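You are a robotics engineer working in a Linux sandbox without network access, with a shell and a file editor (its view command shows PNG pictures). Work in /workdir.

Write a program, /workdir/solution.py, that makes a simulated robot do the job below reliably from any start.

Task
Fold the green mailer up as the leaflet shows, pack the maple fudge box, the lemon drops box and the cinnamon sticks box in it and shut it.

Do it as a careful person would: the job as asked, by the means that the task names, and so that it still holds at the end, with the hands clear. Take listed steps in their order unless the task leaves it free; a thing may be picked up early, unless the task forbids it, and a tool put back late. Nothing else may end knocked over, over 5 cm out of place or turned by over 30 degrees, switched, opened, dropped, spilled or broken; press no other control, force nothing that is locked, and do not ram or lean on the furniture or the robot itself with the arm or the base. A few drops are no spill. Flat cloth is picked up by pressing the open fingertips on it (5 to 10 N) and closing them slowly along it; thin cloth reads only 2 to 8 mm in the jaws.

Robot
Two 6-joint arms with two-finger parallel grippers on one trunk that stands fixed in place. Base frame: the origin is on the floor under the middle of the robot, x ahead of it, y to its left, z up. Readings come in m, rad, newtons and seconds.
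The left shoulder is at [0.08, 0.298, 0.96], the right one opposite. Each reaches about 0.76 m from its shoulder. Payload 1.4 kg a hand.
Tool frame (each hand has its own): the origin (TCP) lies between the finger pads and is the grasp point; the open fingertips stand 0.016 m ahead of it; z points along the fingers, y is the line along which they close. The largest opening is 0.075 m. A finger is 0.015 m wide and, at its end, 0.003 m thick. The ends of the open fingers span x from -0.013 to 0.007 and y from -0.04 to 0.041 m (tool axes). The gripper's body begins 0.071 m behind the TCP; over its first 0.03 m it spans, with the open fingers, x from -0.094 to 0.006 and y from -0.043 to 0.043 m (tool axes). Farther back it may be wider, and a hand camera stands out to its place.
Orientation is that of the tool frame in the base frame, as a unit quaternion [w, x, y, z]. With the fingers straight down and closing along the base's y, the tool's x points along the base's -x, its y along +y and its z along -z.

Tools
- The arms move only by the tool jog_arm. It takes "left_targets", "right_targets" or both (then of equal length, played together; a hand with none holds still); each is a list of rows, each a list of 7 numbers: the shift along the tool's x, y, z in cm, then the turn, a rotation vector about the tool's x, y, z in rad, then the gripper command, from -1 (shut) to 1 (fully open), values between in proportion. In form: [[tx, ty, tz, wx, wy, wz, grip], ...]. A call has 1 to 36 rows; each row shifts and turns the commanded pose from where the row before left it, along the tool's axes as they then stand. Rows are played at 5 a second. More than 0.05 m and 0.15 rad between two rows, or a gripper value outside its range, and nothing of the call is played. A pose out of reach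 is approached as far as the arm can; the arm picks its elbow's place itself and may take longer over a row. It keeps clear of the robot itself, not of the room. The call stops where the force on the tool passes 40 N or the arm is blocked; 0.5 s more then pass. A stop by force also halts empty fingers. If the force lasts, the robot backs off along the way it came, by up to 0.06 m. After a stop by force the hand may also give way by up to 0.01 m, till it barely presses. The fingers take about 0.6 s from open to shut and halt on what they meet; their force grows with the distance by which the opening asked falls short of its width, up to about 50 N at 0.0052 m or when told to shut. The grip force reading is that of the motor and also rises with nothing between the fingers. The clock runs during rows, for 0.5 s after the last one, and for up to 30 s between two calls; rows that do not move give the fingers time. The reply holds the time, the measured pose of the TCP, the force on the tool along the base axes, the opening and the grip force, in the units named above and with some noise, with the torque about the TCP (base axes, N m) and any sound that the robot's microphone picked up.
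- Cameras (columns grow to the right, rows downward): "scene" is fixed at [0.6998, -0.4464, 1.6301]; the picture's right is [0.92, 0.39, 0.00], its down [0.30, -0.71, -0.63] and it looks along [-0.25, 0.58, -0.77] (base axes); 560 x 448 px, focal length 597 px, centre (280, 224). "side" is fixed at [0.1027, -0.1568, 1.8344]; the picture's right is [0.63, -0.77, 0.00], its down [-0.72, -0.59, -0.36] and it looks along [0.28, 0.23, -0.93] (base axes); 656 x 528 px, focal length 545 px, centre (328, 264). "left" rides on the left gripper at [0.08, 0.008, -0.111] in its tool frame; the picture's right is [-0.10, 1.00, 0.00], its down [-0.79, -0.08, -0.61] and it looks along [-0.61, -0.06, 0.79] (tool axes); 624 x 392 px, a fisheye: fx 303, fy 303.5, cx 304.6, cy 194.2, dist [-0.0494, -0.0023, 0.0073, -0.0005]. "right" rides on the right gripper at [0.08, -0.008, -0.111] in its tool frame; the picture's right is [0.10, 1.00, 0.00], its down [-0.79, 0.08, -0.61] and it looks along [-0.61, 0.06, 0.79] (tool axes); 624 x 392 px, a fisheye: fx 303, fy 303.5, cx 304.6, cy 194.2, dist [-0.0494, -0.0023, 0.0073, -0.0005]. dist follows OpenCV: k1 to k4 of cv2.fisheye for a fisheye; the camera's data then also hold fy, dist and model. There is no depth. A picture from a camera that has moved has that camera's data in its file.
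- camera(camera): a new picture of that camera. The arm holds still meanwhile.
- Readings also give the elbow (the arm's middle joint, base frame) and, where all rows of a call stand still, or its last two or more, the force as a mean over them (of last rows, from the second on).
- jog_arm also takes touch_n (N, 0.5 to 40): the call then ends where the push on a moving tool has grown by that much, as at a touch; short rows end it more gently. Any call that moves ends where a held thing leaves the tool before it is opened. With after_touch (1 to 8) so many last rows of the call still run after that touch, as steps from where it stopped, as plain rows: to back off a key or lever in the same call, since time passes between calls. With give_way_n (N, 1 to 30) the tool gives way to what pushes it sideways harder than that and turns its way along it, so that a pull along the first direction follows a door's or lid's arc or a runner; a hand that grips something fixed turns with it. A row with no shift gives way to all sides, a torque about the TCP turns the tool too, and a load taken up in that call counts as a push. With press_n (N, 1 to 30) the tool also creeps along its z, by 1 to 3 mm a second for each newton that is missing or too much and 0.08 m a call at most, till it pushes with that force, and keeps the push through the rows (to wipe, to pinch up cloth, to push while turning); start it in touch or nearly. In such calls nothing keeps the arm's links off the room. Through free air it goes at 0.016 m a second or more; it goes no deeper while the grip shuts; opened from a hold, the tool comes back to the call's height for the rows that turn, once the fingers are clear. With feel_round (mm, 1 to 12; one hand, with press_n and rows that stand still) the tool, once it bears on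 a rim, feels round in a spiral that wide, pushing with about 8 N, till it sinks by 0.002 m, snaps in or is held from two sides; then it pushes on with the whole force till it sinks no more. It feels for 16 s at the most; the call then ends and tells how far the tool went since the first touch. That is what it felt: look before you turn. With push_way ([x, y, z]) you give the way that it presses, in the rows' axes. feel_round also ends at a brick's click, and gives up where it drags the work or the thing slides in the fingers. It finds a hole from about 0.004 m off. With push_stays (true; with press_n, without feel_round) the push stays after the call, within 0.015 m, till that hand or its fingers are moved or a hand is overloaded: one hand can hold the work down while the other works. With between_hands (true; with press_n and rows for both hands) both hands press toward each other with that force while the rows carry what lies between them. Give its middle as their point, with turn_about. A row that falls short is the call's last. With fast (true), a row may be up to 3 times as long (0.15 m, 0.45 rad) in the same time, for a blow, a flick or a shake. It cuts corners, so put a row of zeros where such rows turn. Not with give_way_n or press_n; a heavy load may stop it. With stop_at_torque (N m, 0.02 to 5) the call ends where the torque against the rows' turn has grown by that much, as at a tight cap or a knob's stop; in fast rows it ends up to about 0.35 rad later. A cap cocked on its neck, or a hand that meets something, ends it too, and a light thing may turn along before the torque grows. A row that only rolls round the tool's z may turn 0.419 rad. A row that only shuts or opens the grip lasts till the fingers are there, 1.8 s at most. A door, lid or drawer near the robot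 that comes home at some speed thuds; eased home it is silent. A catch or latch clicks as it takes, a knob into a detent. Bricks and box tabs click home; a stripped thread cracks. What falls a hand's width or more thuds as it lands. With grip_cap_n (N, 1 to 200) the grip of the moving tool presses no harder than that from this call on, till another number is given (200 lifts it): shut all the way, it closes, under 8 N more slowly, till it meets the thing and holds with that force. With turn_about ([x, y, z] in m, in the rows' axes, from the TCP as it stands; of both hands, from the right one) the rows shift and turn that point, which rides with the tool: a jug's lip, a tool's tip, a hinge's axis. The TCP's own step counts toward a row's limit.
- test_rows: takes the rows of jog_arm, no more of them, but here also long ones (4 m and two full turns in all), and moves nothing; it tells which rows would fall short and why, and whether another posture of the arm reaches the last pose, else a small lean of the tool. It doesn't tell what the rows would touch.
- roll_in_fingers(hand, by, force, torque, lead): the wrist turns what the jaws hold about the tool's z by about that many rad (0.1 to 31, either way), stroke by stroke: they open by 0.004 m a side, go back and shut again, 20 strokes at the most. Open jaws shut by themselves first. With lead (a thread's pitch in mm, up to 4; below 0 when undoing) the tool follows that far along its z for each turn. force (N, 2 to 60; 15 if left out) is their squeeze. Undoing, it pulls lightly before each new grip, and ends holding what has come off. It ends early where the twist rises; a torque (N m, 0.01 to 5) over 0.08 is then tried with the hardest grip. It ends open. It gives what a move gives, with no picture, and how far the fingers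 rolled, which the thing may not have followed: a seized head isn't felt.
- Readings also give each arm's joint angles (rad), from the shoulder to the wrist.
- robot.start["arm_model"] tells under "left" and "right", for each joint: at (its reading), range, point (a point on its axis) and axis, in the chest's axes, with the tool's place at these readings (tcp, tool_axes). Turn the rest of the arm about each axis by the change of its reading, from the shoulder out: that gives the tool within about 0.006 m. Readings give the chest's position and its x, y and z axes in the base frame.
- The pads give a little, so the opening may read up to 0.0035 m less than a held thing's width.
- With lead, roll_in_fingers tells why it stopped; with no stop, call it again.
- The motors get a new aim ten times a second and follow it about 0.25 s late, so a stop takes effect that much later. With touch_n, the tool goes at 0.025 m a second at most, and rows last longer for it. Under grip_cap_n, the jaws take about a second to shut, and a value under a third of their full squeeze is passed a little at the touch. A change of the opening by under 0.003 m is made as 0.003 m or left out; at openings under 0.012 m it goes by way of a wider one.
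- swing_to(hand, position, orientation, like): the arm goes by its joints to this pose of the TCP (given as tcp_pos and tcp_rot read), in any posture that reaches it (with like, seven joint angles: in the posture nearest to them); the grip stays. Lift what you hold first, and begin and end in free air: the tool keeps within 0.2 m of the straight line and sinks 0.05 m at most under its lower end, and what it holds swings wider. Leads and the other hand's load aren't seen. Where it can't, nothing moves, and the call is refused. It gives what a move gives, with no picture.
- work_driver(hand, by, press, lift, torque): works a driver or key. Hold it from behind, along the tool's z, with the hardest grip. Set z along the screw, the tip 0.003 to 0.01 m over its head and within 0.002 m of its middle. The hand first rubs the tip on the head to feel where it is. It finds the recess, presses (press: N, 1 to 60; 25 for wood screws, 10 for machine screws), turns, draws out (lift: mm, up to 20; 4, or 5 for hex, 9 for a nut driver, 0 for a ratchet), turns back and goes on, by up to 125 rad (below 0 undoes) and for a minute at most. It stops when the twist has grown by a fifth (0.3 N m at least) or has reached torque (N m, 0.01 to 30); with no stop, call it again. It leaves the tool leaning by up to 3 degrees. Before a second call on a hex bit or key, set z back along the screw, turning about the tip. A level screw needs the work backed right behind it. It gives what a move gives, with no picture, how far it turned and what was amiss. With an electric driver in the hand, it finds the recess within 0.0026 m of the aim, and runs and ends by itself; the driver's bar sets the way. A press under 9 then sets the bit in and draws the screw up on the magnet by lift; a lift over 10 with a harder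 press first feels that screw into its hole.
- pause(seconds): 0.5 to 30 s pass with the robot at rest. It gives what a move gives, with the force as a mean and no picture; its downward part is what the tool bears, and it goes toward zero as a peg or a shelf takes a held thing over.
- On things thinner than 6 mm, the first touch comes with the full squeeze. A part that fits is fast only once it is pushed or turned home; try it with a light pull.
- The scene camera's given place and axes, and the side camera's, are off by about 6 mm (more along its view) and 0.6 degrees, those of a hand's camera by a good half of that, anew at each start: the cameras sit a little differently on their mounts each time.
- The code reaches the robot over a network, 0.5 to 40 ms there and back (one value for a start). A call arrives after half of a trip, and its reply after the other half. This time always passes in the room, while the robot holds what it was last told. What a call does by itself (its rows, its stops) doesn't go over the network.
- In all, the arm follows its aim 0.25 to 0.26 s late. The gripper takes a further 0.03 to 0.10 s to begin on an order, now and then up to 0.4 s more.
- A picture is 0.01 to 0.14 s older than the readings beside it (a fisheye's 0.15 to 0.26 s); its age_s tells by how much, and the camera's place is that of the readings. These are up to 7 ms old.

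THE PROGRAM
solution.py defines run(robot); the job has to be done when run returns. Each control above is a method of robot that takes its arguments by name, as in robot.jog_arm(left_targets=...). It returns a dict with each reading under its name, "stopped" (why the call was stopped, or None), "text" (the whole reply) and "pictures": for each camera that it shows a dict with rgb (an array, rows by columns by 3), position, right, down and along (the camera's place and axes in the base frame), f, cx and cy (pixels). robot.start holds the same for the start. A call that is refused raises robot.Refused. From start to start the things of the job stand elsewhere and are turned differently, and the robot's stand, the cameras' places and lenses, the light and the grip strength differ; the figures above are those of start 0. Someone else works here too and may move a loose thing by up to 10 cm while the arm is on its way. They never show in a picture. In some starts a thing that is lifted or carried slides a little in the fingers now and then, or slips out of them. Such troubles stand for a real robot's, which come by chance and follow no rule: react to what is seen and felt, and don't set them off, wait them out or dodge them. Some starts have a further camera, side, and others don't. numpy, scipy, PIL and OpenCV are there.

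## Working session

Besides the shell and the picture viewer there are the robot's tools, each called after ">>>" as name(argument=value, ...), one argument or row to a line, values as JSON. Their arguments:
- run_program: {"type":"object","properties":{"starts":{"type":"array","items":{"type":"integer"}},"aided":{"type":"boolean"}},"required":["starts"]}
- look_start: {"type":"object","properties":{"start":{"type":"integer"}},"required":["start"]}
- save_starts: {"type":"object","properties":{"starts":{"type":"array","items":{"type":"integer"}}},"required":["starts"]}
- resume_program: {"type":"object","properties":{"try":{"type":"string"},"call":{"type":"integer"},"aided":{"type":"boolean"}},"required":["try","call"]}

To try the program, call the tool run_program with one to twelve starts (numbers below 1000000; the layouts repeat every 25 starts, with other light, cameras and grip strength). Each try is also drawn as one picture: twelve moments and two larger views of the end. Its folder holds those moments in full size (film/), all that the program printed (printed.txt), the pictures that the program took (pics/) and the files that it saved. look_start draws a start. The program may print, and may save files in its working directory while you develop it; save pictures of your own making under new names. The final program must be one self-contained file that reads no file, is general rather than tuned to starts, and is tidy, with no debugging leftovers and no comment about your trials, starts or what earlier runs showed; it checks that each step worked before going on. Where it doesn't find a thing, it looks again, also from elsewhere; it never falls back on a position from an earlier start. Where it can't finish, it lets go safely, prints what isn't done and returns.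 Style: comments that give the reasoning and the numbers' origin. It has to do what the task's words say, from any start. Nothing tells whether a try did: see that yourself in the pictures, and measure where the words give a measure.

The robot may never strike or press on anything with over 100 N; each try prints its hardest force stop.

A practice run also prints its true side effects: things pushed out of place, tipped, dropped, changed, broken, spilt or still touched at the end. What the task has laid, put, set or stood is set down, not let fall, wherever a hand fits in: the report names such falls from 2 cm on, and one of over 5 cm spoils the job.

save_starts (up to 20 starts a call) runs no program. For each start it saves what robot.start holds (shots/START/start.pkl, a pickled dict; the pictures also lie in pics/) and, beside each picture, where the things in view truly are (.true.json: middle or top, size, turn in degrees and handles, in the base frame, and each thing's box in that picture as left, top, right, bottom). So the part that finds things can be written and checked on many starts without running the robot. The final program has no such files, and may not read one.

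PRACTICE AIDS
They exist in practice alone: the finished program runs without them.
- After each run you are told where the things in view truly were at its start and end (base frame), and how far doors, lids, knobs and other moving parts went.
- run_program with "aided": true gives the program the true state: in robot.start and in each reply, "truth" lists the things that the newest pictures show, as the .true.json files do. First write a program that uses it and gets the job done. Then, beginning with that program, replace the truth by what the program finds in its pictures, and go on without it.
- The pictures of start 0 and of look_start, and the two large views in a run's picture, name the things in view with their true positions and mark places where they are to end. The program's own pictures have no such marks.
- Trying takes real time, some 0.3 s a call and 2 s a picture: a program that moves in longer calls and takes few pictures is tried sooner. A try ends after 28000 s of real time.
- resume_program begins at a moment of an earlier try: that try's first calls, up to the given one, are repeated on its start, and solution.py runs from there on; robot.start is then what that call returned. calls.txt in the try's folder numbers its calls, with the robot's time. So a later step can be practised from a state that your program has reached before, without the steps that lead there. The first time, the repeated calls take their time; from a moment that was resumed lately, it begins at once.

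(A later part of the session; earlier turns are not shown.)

```bash
cd /workdir && cat src/l_watch.py; sh nn.sh 78:109 survey F 40 | cut -c1-250; ls runs/078_start109 | head -20
```

```text
# ------------------------------------------------------------------ looking
FIXED = ('scene', 'side')
# High postures from which the hands' cameras sweep the table: azimuth and wrist pitch of the left arm.
LOOK_ROUND = [((0.5, 1.3), (-0.4, 1.3)), ((1.1, 1.1), (0.05, 0.9))]


class Watcher(Worker):
    """Keeps track of where things are."""

    def __init__(self, robot):
        super().__init__(robot)
        self.boxes, self.missed = [Box(name) for name in BOXES], False

    def look_round(self, postures):
        views = []
        for hand, s in zip(HANDS, (1, -1)):
            self.park(other(hand))
            for azimuth, pitch in postures:
                self.travel(hand, np.r_[s * azimuth, PARK[hand][1:3], pitch, 0, 0])
                views += self.views([hand])
            self.park(hand)
        return self.views(FIXED) + views

    def adopt(self, views, reach, yaws):
        """Searches each view for the mailer, and fits them one by one, the clearest first. Gives those that fit."""
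        finds = [find_mailer([view], self.mailer, reach, yaws) for view in views]
        order, fitting = np.argsort([-score for score, _ in finds]), []
        for k, value, size in zip((0, 1, 5), finds[order[0]][1], (0.02, 0.02, 0.1)):
            self.eyes.reset(k, value, size)
        for k in order:
            fit = self.eyes.fit([views[k]])
            if fit.matches and fit.found.sum() > 40:
                self.eyes.accept(fit.state, fit.spread)
                fitting.append(views[k])
        for view in views:
            view.place(self.eyes.state)
        return fitting

    def survey(self):
        """Finds the blank, the leaflet, the boxes on their board and the table's edge."""
        views = []
        self.eyes.reset(0, 0.4, 0.4)    # the middle of what the arms can reach
        for postures in LOOK_ROUND:
            views += self.look_round(postures)
            if len(self.adopt(views, 0.45, np.arange(-180, 180, 8) * DEG)) < 2:
                continue
            mailer = self.mailer
            seen, leaflet = find_leaflet(views, mailer)
            _, near = max((find_box(views, box, mailer.place, 0.55, [ON_BOARD]) for box in self.boxes[1:]), key=lambda found: found[0])
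            _, board = find_board(views, near)
            finds = [find_box(views, box, board, 0.16, [ON_BOARD]) for box in self.boxes]
            print('survey', round(seen, 2), [round(f[0], 2) for f in finds])    #D
            if min(seen, *(score for score, _ in finds)) > 0.6:
                break
        else:
            raise Failed('the mailer, its leaflet or a box is not to be seen')
        half = np.array([*BOARD[:2], 0]) / 2 + [0.003, 0.003, 0]
        self.room.blocks.update(leaflet=leaflet_block(leaflet), board=(np.r_[board[:2], TABLE], axes_of(board), -half - 0.1 * Z, half + BOARD[2] * Z))
        for box, (_, place) in zip(self.boxes, finds):
            self.put(box, place)
        # the board lies square to the table, and the leaflet faces the front edge
        self.room.set_edges(find_table_edges(views, mailer, board[2] + np.pi * round((leaflet[2] - board[2]) / np.pi)))
        self.room.cleared = mailer.place

    def stack_top(self, box):
        return TABLE + CARD + BOX_HEIGHT * sum(b.packed for b in self.boxes if b is not box)

    def put(self, box, place):
        """Notes where a box is, which also tells what it lies on."""
        middle, (origin, axes, low, high) = np.r_[place[:2], TABLE + 0.001], self.room.blocks['board']
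        box.packed = box_gap(middle, -TRAY * [0.6, 0.6, 0], TRAY * [0.6, 0.6, 1], self.mailer.origin, self.mailer.axes) < 0
        box.place, box.bottom = place, self.stack_top(box) if box.packed else ON_BOARD if box_gap(middle, low, high, origin, axes) < 0 else TABLE
        self.room.blocks[box.name] = box.block()
        if box.packed:
            del self.room.blocks[box.name]

    def calibrate(self):
        """Close views of the flat blank tell each camera's seat on its hand, and how far the joints are from their readings."""
        for hand in HANDS:
            seated = False
            for x, y, spare in ((0, 60, False), (0, 130, True), (0, 0, True), (-110, -60, False), (110, -60, False)):
                if not (seated and spare) and self.view_from([hand], self.mailer.at(x, y, 0), [0.2, 0.23], *(() if x else (-0.1, 0.015))):
                    views = self.views([hand])
                    seated = seated or self.eyes.fit_fingers(views[0])
                    if not self.check(views):
                        self.inspect(hand, {})
            print('fingers', hand, seated)    #D
            self.park(hand)

    def check(self, views):
        """Corrects the arms and the mailer by pictures, if they show it about where it should be."""
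        self.eyes.loosen(0.0007, 0.2)
        return self.believe(self.eyes.fit(views))

    def believe(self, fit):
        if fit.matches:
            self.eyes.accept(fit.state, fit.spread)
        return fit.matches

    def aim(self, stroke):
        """Has a look from where the hand is, and aims its stroke anew. Gives the hand's view."""
        views = self.views([stroke.hand])
        seen = self.check(views)
        if not seen:
            views += self.views(FIXED)
            seen = self.check(views) or self.believe(self.find_again(views, {}))
        self.missed = not seen and not self.missed    # missed twice, with better views in between: it is this view that is poor
        if self.missed or np.abs((self.mailer.place - stroke.place) / [0.015, 0.015, 0.08]).max() > 1:
            raise Moved('the mailer is not where it was')
        stroke.place = self.mailer.place
        return views[0]

    def take(self, stroke):
        self.begin(stroke)
        self.aim(stroke)

    def judge(self, views, result):
        """The best fit among the shapes between the last known one and that which a stroke should have left."""
        before, fits = {name: self.mailer.angle(name) for name in result}, []
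        shut = result.get('lid', 0) > 88    # from above, the lid's last degrees hardly show; but a shut lid lies on its stop
        if shut:
            before['lid'] = min(before['lid'], 35)
        span = max([abs(result[name] - before[name]) for name in result], default=0)
        for share in np.linspace(1, 0, 1 + int(np.ceil(span / 22))):
            guess = self.eyes.fork()
            for name in result:
                exact = name.startswith('top') or name == 'lid' and shut and share == 1
                size = 0.5 if exact else np.clip(abs(result[name] - before[name]) / 2, 4, 10)
                guess.expect({name: before[name] + share * (result[name] - before[name])}, size)
            guess.rest(self.holder)
            fits.append(guess.fit(views))
            fits[-1].score += (5 + 20 * shut) * (share == 1)    # most strokes do what they should
            if not shut and fits[0].matches and all(map(fits[0].sure_of, list(result)[:1])):
                break
        return max(fits, key=lambda fit: fit.score)

    def inspect(self, hand, result):
        """Sees how the mailer stands after a stroke: first from where the hand is, then from better places."""
        self.eyes.stir(result)
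        known, main, best = self.eyes, list(result)[:1], None
        for k, aim in enumerate((None, 0.2, 0.45, 0.05)):
            if best:
                self.eyes = known.fork()    # the arm goes round the likeliest shape
                self.eyes.state[MAILER] = best.state[MAILER] if best.matches else self.mailer.bent(result).state
                target = np.mean([self.mailer.on(name, *1000 * PANELS[name].middle) for name in (*main, *main, 'floor')], 0)
                try:
                    hand = self.view_from(self.free_hands(), target, [0.25, 0.3], aim, 0.01) or hand
                finally:
                    self.eyes = known
            if not (best and best.matches):
                fixed = self.views(FIXED)
            views = fixed + self.views([hand])
            best = self.judge(views, result)
            if not best.matches:
                best = max(best, self.find_again(views, result), key=lambda fit: fit.score)
            self.judged(k, best, main)    #D
            if best.matches and (k > 1 or all(map(best.sure_of, main))):
                return self.eyes.accept(best.state, best.spread)
        raise Failed('the mailer is not to be recognised')

    def find_again(self, views, result):
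        """Searches as far round the mailer's last place as someone may have moved it."""
        known, fits = self.eyes, []
        for shape in (known.mailer, known.mailer.bent(result))[:1 + bool(result)]:
            for view in views:
                view.place(known.state)
            self.eyes = known.fork()
            self.eyes.moved_to(find_mailer(views, shape, 0.15, shape.yaw + np.arange(-48, 49, 6) * DEG)[1])
            fits.append(self.judge(views, result))
            self.eyes = known
        return max(fits, key=lambda fit: fit.score)

    def locate(self, box):
        """Looks for a box where it should be, then as far round as it may have been moved, then all over the table."""
        for reach in (0.03, 0.15, 0.5):
            if reach > 0.2:
                views = self.look_round(LOOK_ROUND[0])
            else:
                hand = self.view_from(HANDS, np.r_[box.place[:2], box.bottom], [0.25 + reach / 2, 0.3 + reach / 2], 0.2, 0.02)
                views = self.views([hand, *FIXED])
            score, place = find_box(views, box, box.place, reach, [box.bottom] if reach < 0.1 else [TABLE, ON_BOARD, self.stack_top(box)], self.room)
            print('   locate', box.name, reach, round(score, 2))    #D
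            if score > 0.5:
                break
        else:
            raise Failed(f'the {box.name} box is not to be seen')
        self.put(box, place)

    def aim_at(self, box, stroke):
        """Has a look from above a box, and aims the stroke anew."""
        views = self.views([stroke.hand, *FIXED])
        score, place = find_box(views, box, box.place, 0.11, [box.bottom], self.room)
        score, place = fit_box(views[0], box, place if score > 0.55 else box.place)
        place[2] += np.pi * round((stroke.place[2] - place[2]) / np.pi)
        self.aimed(box, score, place)    #D
        seen = score > 0.15 and np.linalg.norm((place - stroke.place) / [0.028, 0.028, 0.3]) < 1
        self.missed = not seen and not self.missed
        if self.missed:
            raise Moved('it is not where it was')
        if seen:
            box.place = stroke.place = place
CKPT survey call 0 clock 0.0 wall 0
survey 4.09 [np.float64(0.53), np.float64(0.69), np.float64(2.59)]
survey 7.49 [np.float64(0.84), np.float64(0.86), np.float64(3.09)]
CKPT calib call 33 clock 55.8 wall 74
   look 36 left 1  [2 -2 -8] [-5 1 0] 
   look 39 left 1  [-1 0 -1] [-5 1 0] 
   look 42 left 1  [2 -2 -3] [-4 2 0] 
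fingers left True
   look 46 right 1  [-6 -8 -9] [-1 4 1] 
   look 49 right 1  [3 2 -1] [-2 4 0] 
   look 52 right 1  [-5 -2 0] [-1 3 1] 
   look 55 right 1  [-2 2 -2] [-1 2 1] 
   look 58 right 1  [3 -9 3] [0 3 1] 
fingers right False
calls.txt
ck_F.pkl
ck_calib.pkl
ck_survey.pkl
film
film.png
log.pkl
notes.txt
pics
printed.txt
solution.py
```

```bash
cd /workdir && cat src/dbg.py; cat pp.py; cat runs/078_start109/calls.txt | sed -n 40,72p | cut -c1-200; grep -n "def fit_fingers" -A45 src/f_see.py
```

```text
import pickle
np.set_printoptions(precision=3, suppress=True, linewidth=200, formatter={'float':lambda v:f'{v:.4g}' if abs(v)>1e-4 else '0'})
LOG=[]; PREV={}
class Spy:
    def __init__(s,robot): s.robot=robot; s.start=robot.start; s.Refused=robot.Refused; s.last=robot.start; s.truth={}; s.note(robot.start); s.n=0; s.keys=set()
    def note(s,r):
        for t in r.get('truth') or []: s.truth[t['name']]=t
    def __getattr__(s,k):
        f=getattr(s.robot,k)
        def g(**kw):
            r=f(**kw); s.note(r); s.n+=1
            for a in r:
                if a not in s.start and a not in s.keys and a not in('taken','left_mean force','right_mean force') and not any(x in a for x in('allow a turn','stopped in','out of reach','stops so far')): say('  KEY',s.n,a[:60],str(r[a])[:80]); s.keys.update([a] if 'mean' in a or a in('stopped','text') else [])
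            if 'left_tcp_pos' in r: s.last={a:b for a,b in r.items() if a not in('pictures','truth','text')}
            LOG.append(dict(call=k,n=s.n,kw=kw if k=='camera' else None,r=s.last,truth=dict(s.truth),fresh=[t['name'] for t in r.get('truth') or []],pic={a:b for a,b in r['pictures'][kw['camera']].items() if a!='rgb'} if k=='camera' else None,text=r.get('text','')[-300:] if k!='camera' else ''))
            return r
        return g
    def ang(s): return {k[13:]:t['now'] for k,t in s.truth.items() if 'now' in t and abs(t['now'])>0.3}
    def frame(s):
        m=s.truth['green mailer']; return np.array([*m['centre'][:2],0.75]),turn([0,0,m['yaw']*DEG])
def savelog(): pickle.dump(LOG,open('log.pkl','wb'))
def tname(n):
    s={'L':'left ','R':'right '}.get(n[-1],''); n=n[:-2] if s else n
    return 'green mailer '+s+{'front':'front wall','back':'back wall','tuck':'tuck flap','wing':'lid wing','outer':'outer wall','top':'wall top','inner':'inner wall'}.get(n,n)
def true_mailer(tr,fresh=None):
    m=tr['green mailer']; st=np.zeros(6+len(CREASES)); st[:2]=m['centre'][:2]; st[5]=m['yaw']*DEG
    for n in CREASES:
        if tname(n) in tr: st[INDEX[n]]=tr[tname(n)]['now']*DEG
    if fresh:
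        ax=turn(st[5]*Z); get=lambda n,k:np.array(tr[tname(n)][k]); has=lambda n:tname(n) in fresh
        def el(n,sg):
            a=ax.T@get(n,'axis')*(-SIDES[n[-1]]); a=a*sg; return np.arctan2(a[2],a[1]*sg)
        for wall,sg in(('back',1),('front',-1)):
            for sd in 'LR':
                if not has(wall) and has(f'{wall} ear {sd}'): st[INDEX[wall]]=el(f'{wall} ear {sd}',sg)
        if not(has('back') or has('back ear L') or has('back ear R')) and has('lid'):
            a=ax.T@(get('lid','pivot')-[*st[:2],TABLE+.0015]); st[INDEX['back']]=np.arctan2(a[2],a[1]-.0566)
        for sd in 'LR':
            if not has('lid') and has('wing '+sd): st[INDEX['lid']]=(el('wing '+sd,1)+1)%(2*np.pi)-1-st[INDEX['back']]
        for n in ('front','back','lid'):
            if not has(n): tr[tname(n)]={**tr.get(tname(n),{}),'now':round(st[INDEX[n]]/DEG,1)}
        M=Mailer(st); A=[];B=[]
        for n in CREASES:
            if tname(n) in fresh:
                P=PANELS[n]; R,t=M.frames[n]; v=t+R@(P.crease+P.axis*dot(P.middle-P.crease,P.axis))
                if n[:-2] in('outer','top','inner') or n in('front','back','lid','tuck'): A.append(v[:2]-st[:2]); B.append(np.array(tr[tname(n)]['pivot'][:2])-st[:2])
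        if A:
            A=np.array(A);B=np.array(B); st[5]+=np.sum(A[:,0]*B[:,1]-A[:,1]*B[:,0])/(np.sum(A*A)+0.004)
    return Mailer(st)
def tm(robot): return true_mailer(robot.truth,LOG[-1]['fresh'] if LOG else [t['name'] for t in robot.start.get('truth') or []])
def angs(robot):
    t=tm(robot); fr=LOG[-1]['fresh'] if LOG else []; ab=lambda n:n.replace('front ear ','fe').replace('back ear ','be').replace(' ','')
    ch=[n for n in CREASES if abs(t.angle(n)-PREV.get(n,0))>1.5]; PREV.update({n:t.angle(n) for n in ch})
    return ' '.join(f"{ab(n)}{'=' if tname(n) in fr else '~'}{t.angle(n):.0f}" for n in ch)+(f" TILT{robot.truth['green mailer']['tilt']}" if robot.truth['green mailer']['tilt']>1 else '')
def cmp(w,tag=''):
    t=tm(w.robot); m=w.mailer; fr=LOG[-1]['fresh']
    print(tag,'n',w.robot.n,'pose err',((m.state[:2]-t.state[:2])*1000).round(1),round((m.yaw-t.yaw)/DEG,1),{n:(round(t.angle(n),1),round(m.angle(n),1)) for n in CREASES if tname(n) in fr and abs(m.angle(n)-t.angle(n))>1.5})
def sync(w,pose=True):
    t=tm(w.robot)
    fr=LOG[-1]['fresh'] if LOG else [x['name'] for x in w.robot.start.get('truth') or []]
    for n in CREASES: w.eyes.expect({n:t.angle(n)},0.5 if tname(n) in fr else 4)
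    if pose:
        for k,s in ((0,0.0007),(1,0.0007),(5,0.003)): w.eyes.reset(k,t.state[k],s)
def loc(w,p): m=w.mailer; return (m.axes.T@(p-m.origin)*1000).round(1)
NOTES=[]
def say(*a):
    NOTES.append(' '.join(map(str,a)))
_print=print
def print(*a,**k):
    say(*a)
    if str(a[0]).startswith(('While','FAILED','Trace','calls','Not','The')): _print(*a,**k)
def _note(w,tag,stroke,step):
    A=w.arms[stroke.hand]; ax=turn(stroke.place[2]*Z); extra=[]
    if 'green mailer' in w.robot.truth:
        t=tm(w.robot); m=w.mailer; extra=[angs(w.robot),*(['moved',mv.round(0)] if np.abs(mv:=np.r_[loc(w,t.origin)[:2],(t.yaw-m.yaw)/DEG]).max()>1.5 else [])]
    say(f'  {w.robot.n} {tag}: off',(-ax.T@w.miss(stroke,step)*1000).round(0),*(['rot',ro.round(0)] if np.abs(ro:=ax.T@turn_of(A.pose()[1]@stroke.pose(step)[1].T)/DEG).max()>2.5 else []),*(['w',round(A.width*1000,1)] if A.width>0.0005 else []),'F',(ax.T@A.load).round(0),*(['Ft',ft.round(0)] if np.abs(ft:=ax.T@np.linalg.solve(jacobian(stroke.hand,A.q_read).T,A.trim*STIFFNESS)[:3]).max()>2.5 else []),*extra)
Worker.note=_note
def _played(w,paths):
    for key in w.reply:
        if 'hand out of reach' in key: print(key[:10], key[58:], w.reply[key])
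    for hand in paths:
        a = w.arms[hand]; e = np.linalg.norm(a.sent[0] - a.pose_read[0]); dq = inverse(hand, *a.sent) - a.q_read
        if w.reply['stopped']: print('  lag', hand, round(e * 1000), dq.round(2))
    if w.reply['stopped']: print('Stopped:', w.reply['stopped'][:70])
Body.played=_played
_views=Worker.views
def _v(w,cameras):
    V=_views(w,cameras); import sys
    for v,l in zip(V,LOG[-len(V):]):
        l['ctx']=dict(by=[sys._getframe(k).f_code.co_name for k in (1,2,3)],arms={h:dict(a.__dict__) for h,a in w.arms.items()},state=w.eyes.state.copy(),spread=w.eyes.spread.astype(np.float32),held=w.holder and w.holder.hand,info=getattr(w,'info',None))
    return V
Worker.views=_v
def true_box(tr,n):
    b=Box(n); t=tr[n+' box']; b.place=np.array([*t['centre'][:2],t['yaw']*DEG]); b.bottom=t['centre'][2]-0.008; return b
def snap(w,*c):
    for n in c or ('scene',): w.picture(n)
def ckpt(w,name,**extra):
    w.clock=w.reply.get('clock',0)
    d=dict(arms={h:dict(a.__dict__) for h,a in w.arms.items()},eyes={k:v for k,v in w.eyes.__dict__.items() if k!='arms'},room={k:v for k,v in w.room.__dict__.items() if k!='heed'},truth=w.robot.truth,n=w.robot.n,extra=extra,
           boxes=[dict(b.__dict__) for b in w.boxes],holder=w.holder and saveS(w.holder),w={k:v for k,v in w.__dict__.items() if k not in('called','robot','arms','eyes','room','reply','seen','boxes','holder')})
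    pickle.dump(d,open(f'ck_{name}.pkl','wb')); say('CKPT',name,'call',w.robot.n,'clock',w.reply.get('clock'),'wall',round(time.time()-T0))
CK=[]; T0=time.time()
def restore(w):
    import base64
    d=min((pickle.loads(base64.b64decode(c)) for c in CK),key=lambda d:sum(np.linalg.norm(d['arms'][h]['pose_read'][0]-w.arms[h].pose_read[0]) for h in HANDS)+abs(d['w'].get('clock',0)-w.robot.start['clock'])*1e-4)
    for h,a in w.arms.items(): a.__dict__.update(d['arms'][h])
    for b,x in zip(w.boxes,d['boxes']): b.__dict__.update(x)
    w.eyes.__dict__.update(d['eyes']); w.room.__dict__.update(d['room']); w.__dict__.update(d['w']); w.robot.truth={**d['truth'],**w.robot.truth}; w.robot.n=d['n']; w.holder=d['holder'] and loadS(d['holder']); shim(w)
    return d['extra']
def run(robot):
    robot=Spy(robot); w=Packer(robot)
    try: main(w)
    except Failed as e: print('FAILED',e)
    except Exception:
        import traceback; print(traceback.format_exc())
    finally:
        try: w.hands_off()
        except Exception:
            import traceback; print(traceback.format_exc())
        print('calls',robot.n,'wall',round(time.time()-T0),'cpu',round(time.process_time())); savelog(); open('notes.txt','w').write('\n'.join(NOTES)+'\n')
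def whole(w,until=None):
    T=[('survey',w.survey),('calib',w.calibrate)]
    for s,folds in (('F',FRONT),('A',WALLS),('B',RIGHT_SIDE),('C',None),('D',LID)):
        if folds:
            T+=[(s,lambda f=folds:w.make_room_for(f))]+[(f'{s}{k}',lambda f=f,l=folds[k+1:]:w.make(f,l)) for k,f in enumerate(folds)]+[(s+'r',w.release)]
        else: T+=[(s,w.prepare_packing)]+[(f'C{k}',lambda k=k:w.pack(w.boxes[k],k)) for k in range(3)]
    T+=[('end',lambda:[[w.park(h) for h in HANDS],w.wait(3),w.inspect('left',{'lid':w.mailer.angle('lid')}),w.make(LID[-1],[]),print('The END')])]
    at=restore(w)['at'] if CK and w.robot.start['clock']>0 else 'survey'
    for name,f in T[[n for n,_ in T].index(at):]:
        ckpt(w,name,at=name)
        if name==until: break
        f()
def saveS(S):
    return dict(hand=S.hand,R=S.R,tip=S.tip,shift=S.shift,place=S.place,score=S.score,steps=[{**vars(s),'mailer':s.mailer.state,'against':None} for s in S.steps])
def loadS(d):
    S=Stroke.__new__(Stroke); S.press=18; S.__dict__.update(d); S.steps=[Step(**{**s,'mailer':Mailer(s['mailer'])}) for s in d['steps']]; return S
VERBOSE=False
def need(ok):
    if not ok: raise Failed('need')
def shim(w):
    if w.room.edges: w.room.set_edges(w.room.edges)
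    if 'board' in w.room.blocks:
        for b in w.boxes:
            if b.place is not None and not b.packed: w.put(b,b.place)
# pp.py RUN:START n n n ... -> v/s.png (pictures taken at the calls nearest to these)
from sheet import *
ims=[]
for a in sys.argv[1:]:
    if ':' in a: L=[l for l in load(a) if l['pic'] is not None]; tag=a; continue
    l=min(L,key=lambda l:abs(l['n']-int(a))); ims.append(cv2.putText(l['pic']['rgb'].copy(),f"{tag} {l['n']} {l['kw']['camera']}",(4,20),0,0.6,(255,255,0),2))
sheet(ims,3 if len(ims)>4 else 2,'v/s.png')
40 72.8 s jog_arm
41 73.9 s pause
42 73.9 s camera
43 80.6 s jog_arm
44 86.3 s jog_arm
45 87.3 s pause
46 87.3 s camera
47 88.7 s jog_arm
48 89.8 s pause
49 89.8 s camera
50 91.6 s jog_arm
51 92.7 s pause
52 92.7 s camera
53 94.2 s jog_arm
54 95.2 s pause
55 95.2 s camera
56 97.5 s jog_arm
57 98.5 s pause
58 98.5 s camera
59 103.2 s jog_arm
60 118.8 s jog_arm
61 119.8 s pause
62 119.8 s camera
63 121.5 s jog_arm
64 122.4 s jog_arm
65 123.4 s jog_arm
66 124.7 s jog_arm
67 126.8 s jog_arm
68 126.8 s camera
69 126.9 s camera
70 128.0 s pause
71 128.0 s camera
72 139.6 s jog_arm
387:    def fit_fingers(self, view):
388-        """Finds a hand camera's seat from its own open fingertips, seen against the card."""
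389-        state, opening = self.state, view.arms[view.name][1]
390-        # the dark fingers mirror some green, so here the plain excess of green tells card from finger
391-        card = 0.35 * view.excess / max(10, np.percentile(view.excess[120:240, 180:440], 75))
392-        t = np.linspace(0.1, 0.9, 6)[:, None]
393-        local = np.vstack([a + (b - a) * t for a, b in zip(FINGER_OUTLINE, FINGER_OUTLINE[1:])])
394-        along = np.repeat(np.diff(FINGER_OUTLINE, axis=0), len(t), 0)
395-        local, along, inward = (np.vstack([v * [1, s, 1] for s in (1, -1)]) for v in
396-                                (local + opening / 2 * Y, along, [0, 0.005, -0.02] - local))
397-        groups, shift = np.arange(len(local)) // len(t), np.zeros((len(local), 2))
398-        for k, reach in enumerate((4, 4, 3, 3)):
399-            view.place(state)
400-            p, R = view.tool[:2]
401-            points = p + local @ R.T
402-            pixels, normals = view.normals(points, along @ R.T, inward @ R.T)
403-            if k == 0:
404-                tries = np.stack(np.meshgrid(np.arange(-32, 33), np.arange(-26, 27)), -1).reshape(-1, 1, 2)
405-                fit = np.clip(view.sample(card, pixels + tries - 2 * normals) - view.sample(card, pixels + tries + 2 * normals), -0.3, 0.3)
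406-                shift = np.vstack([np.broadcast_to(tries[half.sum(1).argmax()], (half.shape[1], 2)) for half in np.split(fit, 2, 1)])
407-            offsets, found = likeliest(view, pixels + shift, normals, np.full(len(local), float(reach)), functools.partial(green_ends, view, 0, green=card))
408-            offsets, shift = offsets + dot(shift, normals), 0 * shift
409-            if min(half.mean() for half in np.split(found, 2)) < 0.5:
410-                return False
411-            slopes = np.einsum('nij,nj->ni', view.camera_motion(points), view.slope(points, normals))
412-            slopes[:, :MOUNT['left'].start] = 0
413-            sigmas, scale = (np.full(found.sum(), size) for size in (0.9, 60.0 if k == 0 else 4.0))    # pixels
414-            state, spread, left = self.solve(state, slopes[found], offsets[found], sigmas, groups[found], scale)
415-        if np.median(np.abs(left)) > 1:
416-            return False
417-        self.accept(state, spread)
418-        return True
```

View /workdir/runs/078_start109/film.png

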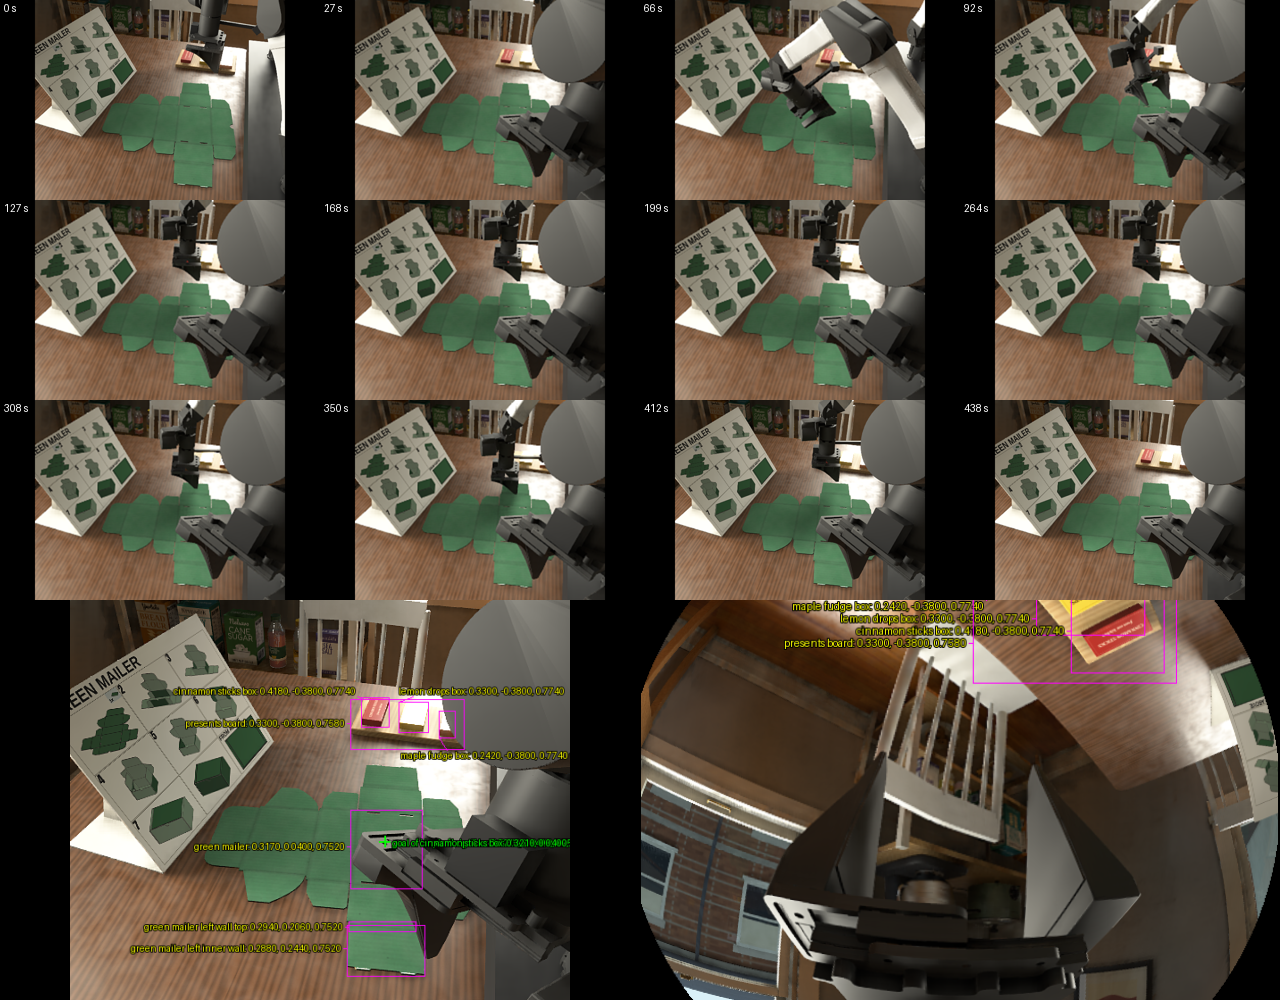

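```bash
cd /workdir && python pp.py 78:109 46 49 52 62 && cat lib.py | head -70 && sed -n 1,130p src/f_see.py
```

```text
import glob as _g
for _f in sorted(_g.glob('/workdir/src/[a-w]_*.py'))+['/workdir/src/dbg.py']: exec(compile(open(_f).read(),_f,'exec'))
from tt import truth,start
from sheet import load,sheet,rdir
def overlay(view,M,k=2):
    im=cv2.resize(view.data['rgb'],None,fx=k,fy=k,interpolation=cv2.INTER_CUBIC); e=Edges(view,M)
    o,fd=e.find(view,np.full(len(e.far),3.0))
    for u,f,g in zip(e.pixels,e.kind,fd): cv2.circle(im,(int((u[0]+.5)*k),int((u[1]+.5)*k)),2 if g else 3,[(255,0,255),(255,255,0),(0,255,255)][f] if g else (255,0,0),-1)
    return im
_JI=Job.__init__
def _ji(self,steps,options,tips,*a,**k):
    self.all=(options,np.broadcast_to(tips,(len(options),3))); _JI(self,steps,options,tips,*a,**k)
Job.__init__=_ji
def why(job,n=3):
    O,T=job.all; S=np.array([hand_room(*s.pose(O,T),s.opening,s.mailer,s.touch) for s in job.steps]); print('best per step',(S.max(1)*1000).round(0))
    for k in np.argsort(-S.min(0))[:n]:
        print(' z',O[k][:,2].round(2),'x',O[k][:,0].round(2),(S[:,k]*1000).round(0))
        s=job.steps[S[:,k].argmin()]; p,R=s.pose(O[k],T[k]); c=p+HAND_BALLS[:,:3]@R.T; f=finger_points(p,R,s.opening)
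        out={}
        for nme in PANELS:
            a=(s.mailer.gap(c,[nme])-HAND_BALLS[:,3]); b=min(s.mailer.gap(f,[nme]).min(),finger_gap((s.mailer.rims([nme])-p)@R,s.opening).min())
            if a.min()<0.008: out[nme+' ball%d'%a.argmin()]=round(a.min()*1000)
            if b<0.004: out[nme]=round(b*1000)
        print('   ',out,'table',round((f[:,2].min()-TABLE)*1000),round(((c[:,2]-HAND_BALLS[:,3]).min()-TABLE)*1000))
def reach(job,r,hand,P,n=2,rest=None):
    "per step: joint room (rad) and clearance (mm) of the best options"
    Q=np.array([inverse(hand,*to_room(P,p,R)) for p,R in job.poses]); J=joint_room(Q)
    C=np.array([r.clearance(hand,q,s.opening,rest,s.mailer,P) for q,s in zip(Q,job.steps)])
    for k in np.argsort(-C.min(0))[:n]:
        i=C[:,k].argmin(); print(hand,'z',job.options[k][:,2].round(2),'x',job.options[k][:,0].round(2),(C[:,k]*1000).round(0),'q',Q[i,k].round(2))
print=_print

def fromck(run,name):
    d=pickle.load(open(f'{rdir(run)}/ck_{name}.pkl','rb')); w=Packer.__new__(Packer); w.arms={}
    for h,x in d['arms'].items(): a=Arm.__new__(Arm); a.__dict__.update(x); w.arms[h]=a
    w.eyes=Tracker(w.arms); w.eyes.__dict__.update(d['eyes']); w.room=Room(lambda:None); w.room.__dict__.update(d['room']); w.__dict__.update(d['w'])
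    w.boxes=[]
    for x in d['boxes']: b=Box(x['name']); b.__dict__.update(x); w.boxes.append(b)
    w.holder=d['holder'] and loadS(d['holder']); w.truth=d['truth']; shim(w); return w


# ------------------------------------------------------------------ seeing
# One Kalman filter holds the mailer's state, each arm's joint errors (a lasting part,
# and a passing part that changes with the posture) and each camera's seat on its mount.
CAMERAS = ('left', 'right', 'scene', 'side')
MAILER = slice(0, 6 + len(CREASES))
LASTING = {hand: slice(MAILER.stop + 12 * k, MAILER.stop + 12 * k + 6) for k, hand in enumerate(HANDS)}
PASSING = {hand: slice(s.stop, s.stop + 6) for hand, s in LASTING.items()}
MOUNT = {name: slice(MAILER.stop + 24 + 6 * k, MAILER.stop + 30 + 6 * k) for k, name in enumerate(CAMERAS)}
PASSING_SIZE = np.array([4, 6, 8, 9, 6, 8]) / 1000    # rad; the scatter of fits to a thing that lies still
LENS = np.array([0.0805, 0.008, -0.111])    # a hand camera's place in tool axes, as the task gives it
# The fingers' outline as their own camera sees it (mm; y from the pad's face).
FINGER_OUTLINE = np.array([[6, 11.0, -19], [6, 7.9, -10], [5.5, 2.5, 16], [5.5, 0, 16], [-5, 0, 16], [-22.3, 0, -4], [-28, 0, -12]]) / 1000


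class View:
    """A picture, and the camera's pose as the filter corrects it."""

    def __init__(self, name, picture, arms, state):
        self.name, self.data = name, picture
        r, g, b = np.moveaxis(gaussian_filter(picture['rgb'].astype(np.float32), (0.7, 0.7, 0)), -1, 0)
        self.light = (r + g + b) / 3
        self.excess = g - (r + b) / 2
        self.green = (g - r) / (self.light + 15)    # card about 0.4, grey 0, wood below 0
        self.tint = (r - g + 1j * (g - b)) / (np.maximum(r, g) + 8)    # the colour without its brightness
        self.read = arms[name].seat if name in HANDS else camera_pose(picture)
        self.arms = {hand: (arm.q_read - arm.slack(), arm.width) for hand, arm in arms.items()}
        self.carried = arms[name].carried if name in HANDS else None
        self.place(state)
        self.depth = self.robot_depth()

    def like(self, tint, within):
        """From 1 for a colour down to -1 for any that is so far from it."""
        return np.clip(3 - 4 * np.abs(self.tint - tint) / within, -1, 1).astype(np.float32)

    def place(self, state):
        self.joints = {hand: q + state[LASTING[hand]] + state[PASSING[hand]] for hand, (q, _) in self.arms.items()}
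        p, R = self.read
        if self.name in HANDS:
            self.tool = forward(self.name, self.joints[self.name])
            p, R = self.tool[0] + self.tool[1] @ p, self.tool[1] @ R
        mount = state[MOUNT[self.name]]
        self.eye, self.axes = p + R @ mount[:3], R @ turn(mount[3:])

    def project(self, points):
        d = self.data
        x, y, z = np.moveaxis((points - self.eye) @ self.axes, -1, 0)
        if 'dist' not in d:
            z = np.maximum(z, 1e-3)
            return np.stack([d['cx'] + d['f'] * x / z, d['cy'] + d['f'] * y / z], -1)
        r = np.maximum(np.hypot(x, y), 1e-9)
        a = np.minimum(np.arctan2(r, z), 1.5)
        s = a * np.polyval([*d['dist'][::-1], 1], a * a) / r
        return np.stack([d['cx'] + d['f'] * x * s, d['cy'] + d['fy'] * y * s], -1)

    def rays(self, pixels):
        d = self.data
        u = (pixels - [d['cx'], d['cy']]) / [d['f'], d.get('fy', d['f'])]
        r = np.maximum(np.linalg.norm(u, axis=-1, keepdims=True), 1e-9)
        a = np.arctan(r)
        if 'dist' in d:
            for _ in range(6):
                a = r / np.polyval([*d['dist'][::-1], 1], a * a)
        return np.concatenate([u / r * np.sin(a), np.cos(a)], -1) @ self.axes.T

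    def sample(self, image, pixels):
        return map_coordinates(image, [pixels[..., 1], pixels[..., 0]], order=1, mode='nearest')

    def robot_depth(self, pad=0.006):
        """For every fourth row and column, how far the view is free of the robot."""
        rows, columns = self.light.shape
        rays = self.rays(np.mgrid[:columns:4, :rows:4].T.astype(float))
        depth = np.where(rays @ self.axes[:, 2] > 0.5, 9.0, 0)    # a fisheye's picture ends at 60 degrees
        for hand, q in self.joints.items():
            opening = self.arms[hand][1]
            centres, radii = arm_bulk(hand, q, opening)
            if hand == self.name:
                centres, radii = (a[len(HAND_BALLS):] for a in arm_balls(hand, q))
                p, R = self.tool[:2]
                mask = np.zeros((rows, columns), np.uint8)
                plate = np.array([[x, y, z] for x in (0.008, -0.094) for y in (-0.062, 0.062) for z in (-0.056, -0.097)])
                for part in (*np.split(finger_points(p, R, opening), 2), *(p + a @ R.T for a in (plate, self.carried) if a is not None)):
                    cv2.fillConvexPoly(mask, cv2.convexHull(self.project(part).astype(np.int32)), 1)
                mask[mask[:, columns // 2].argmax() if opening > 0.03 else rows * 5 // 6:] = 1
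                depth[mask[::4, ::4] > 0] = 0
            along = rays @ (centres - self.eye).T
            met = (along > 0) & (dot(centres - self.eye, centres - self.eye) - along ** 2 < (radii + pad) ** 2)
            depth = np.minimum(depth, np.where(met, along - radii, 9).min(-1))
        for low, high in TRUNK:
            a, b = (np.array(low) - self.eye) / rays, (np.array(high) + pad - self.eye) / rays
            enter, leave = np.minimum(a, b).max(-1), np.maximum(a, b).min(-1)
            depth = np.where((enter < leave) & (leave > 0), np.minimum(depth, enter), depth)
        return cv2.erode(depth, np.ones((3, 3), np.uint8))

    def shows(self, points, pixels=None):
        """Which points are in the picture and not behind the robot."""
        pixels = self.project(points) if pixels is None else pixels
        rows, columns = self.light.shape
        u, v = np.moveaxis(pixels, -1, 0)
        free = self.depth[np.clip(v + 2, 0, rows - 1).astype(int) // 4, np.clip(u + 2, 0, columns - 1).astype(int) // 4]
        return (u > 4) & (v > 4) & (u < columns - 5) & (v < rows - 5) & (dot(points - self.eye, points - self.eye) < np.maximum(free, 0) ** 2)

    def values(self, image, points):
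        """An image's values at points in the room, and zero where they cannot be seen."""
        pixels = self.project(points)
        return self.sample(image, pixels) * self.shows(points, pixels)

    def covered(self, mailer):
        """A mask of the mailer, a little too large."""
        mask = np.zeros(self.light.shape, np.uint8)
        for name in PANELS:
            cv2.fillConvexPoly(mask, cv2.convexHull(self.project(mailer.rims([name])).clip(-999, 1999).astype(np.int32)), 1)
        return cv2.dilate(mask, np.ones((9, 9), np.uint8))

    def distance(self, mailer, pixels):
        """How far each pixel's ray goes until it meets the card; infinite if it never does."""
        rays = self.rays(pixels)
        far = np.full(rays.shape[:-1], np.inf)
        for name, panel in PANELS.items():
            R, t = mailer.frames[name]
            walls = np.vstack([panel.normals, Z, -Z]) @ R.T
            rate = walls @ rays.T + 1e-12
            ends = (np.r_[panel.limits + 1e-4, CARD / 2, CARD / 2] - walls @ (self.eye - t))[:, None] / rate
            enter, leave = np.where(rate < 0, ends, 0).max(0), np.where(rate > 0, ends, np.inf).min(0)
            far = np.where((0 < enter) & (enter < leave), np.minimum(far, enter), far)
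        return far

    def camera_motion(self, points):
        """How points seem to move, for each entry of the filter that moves this camera."""
```

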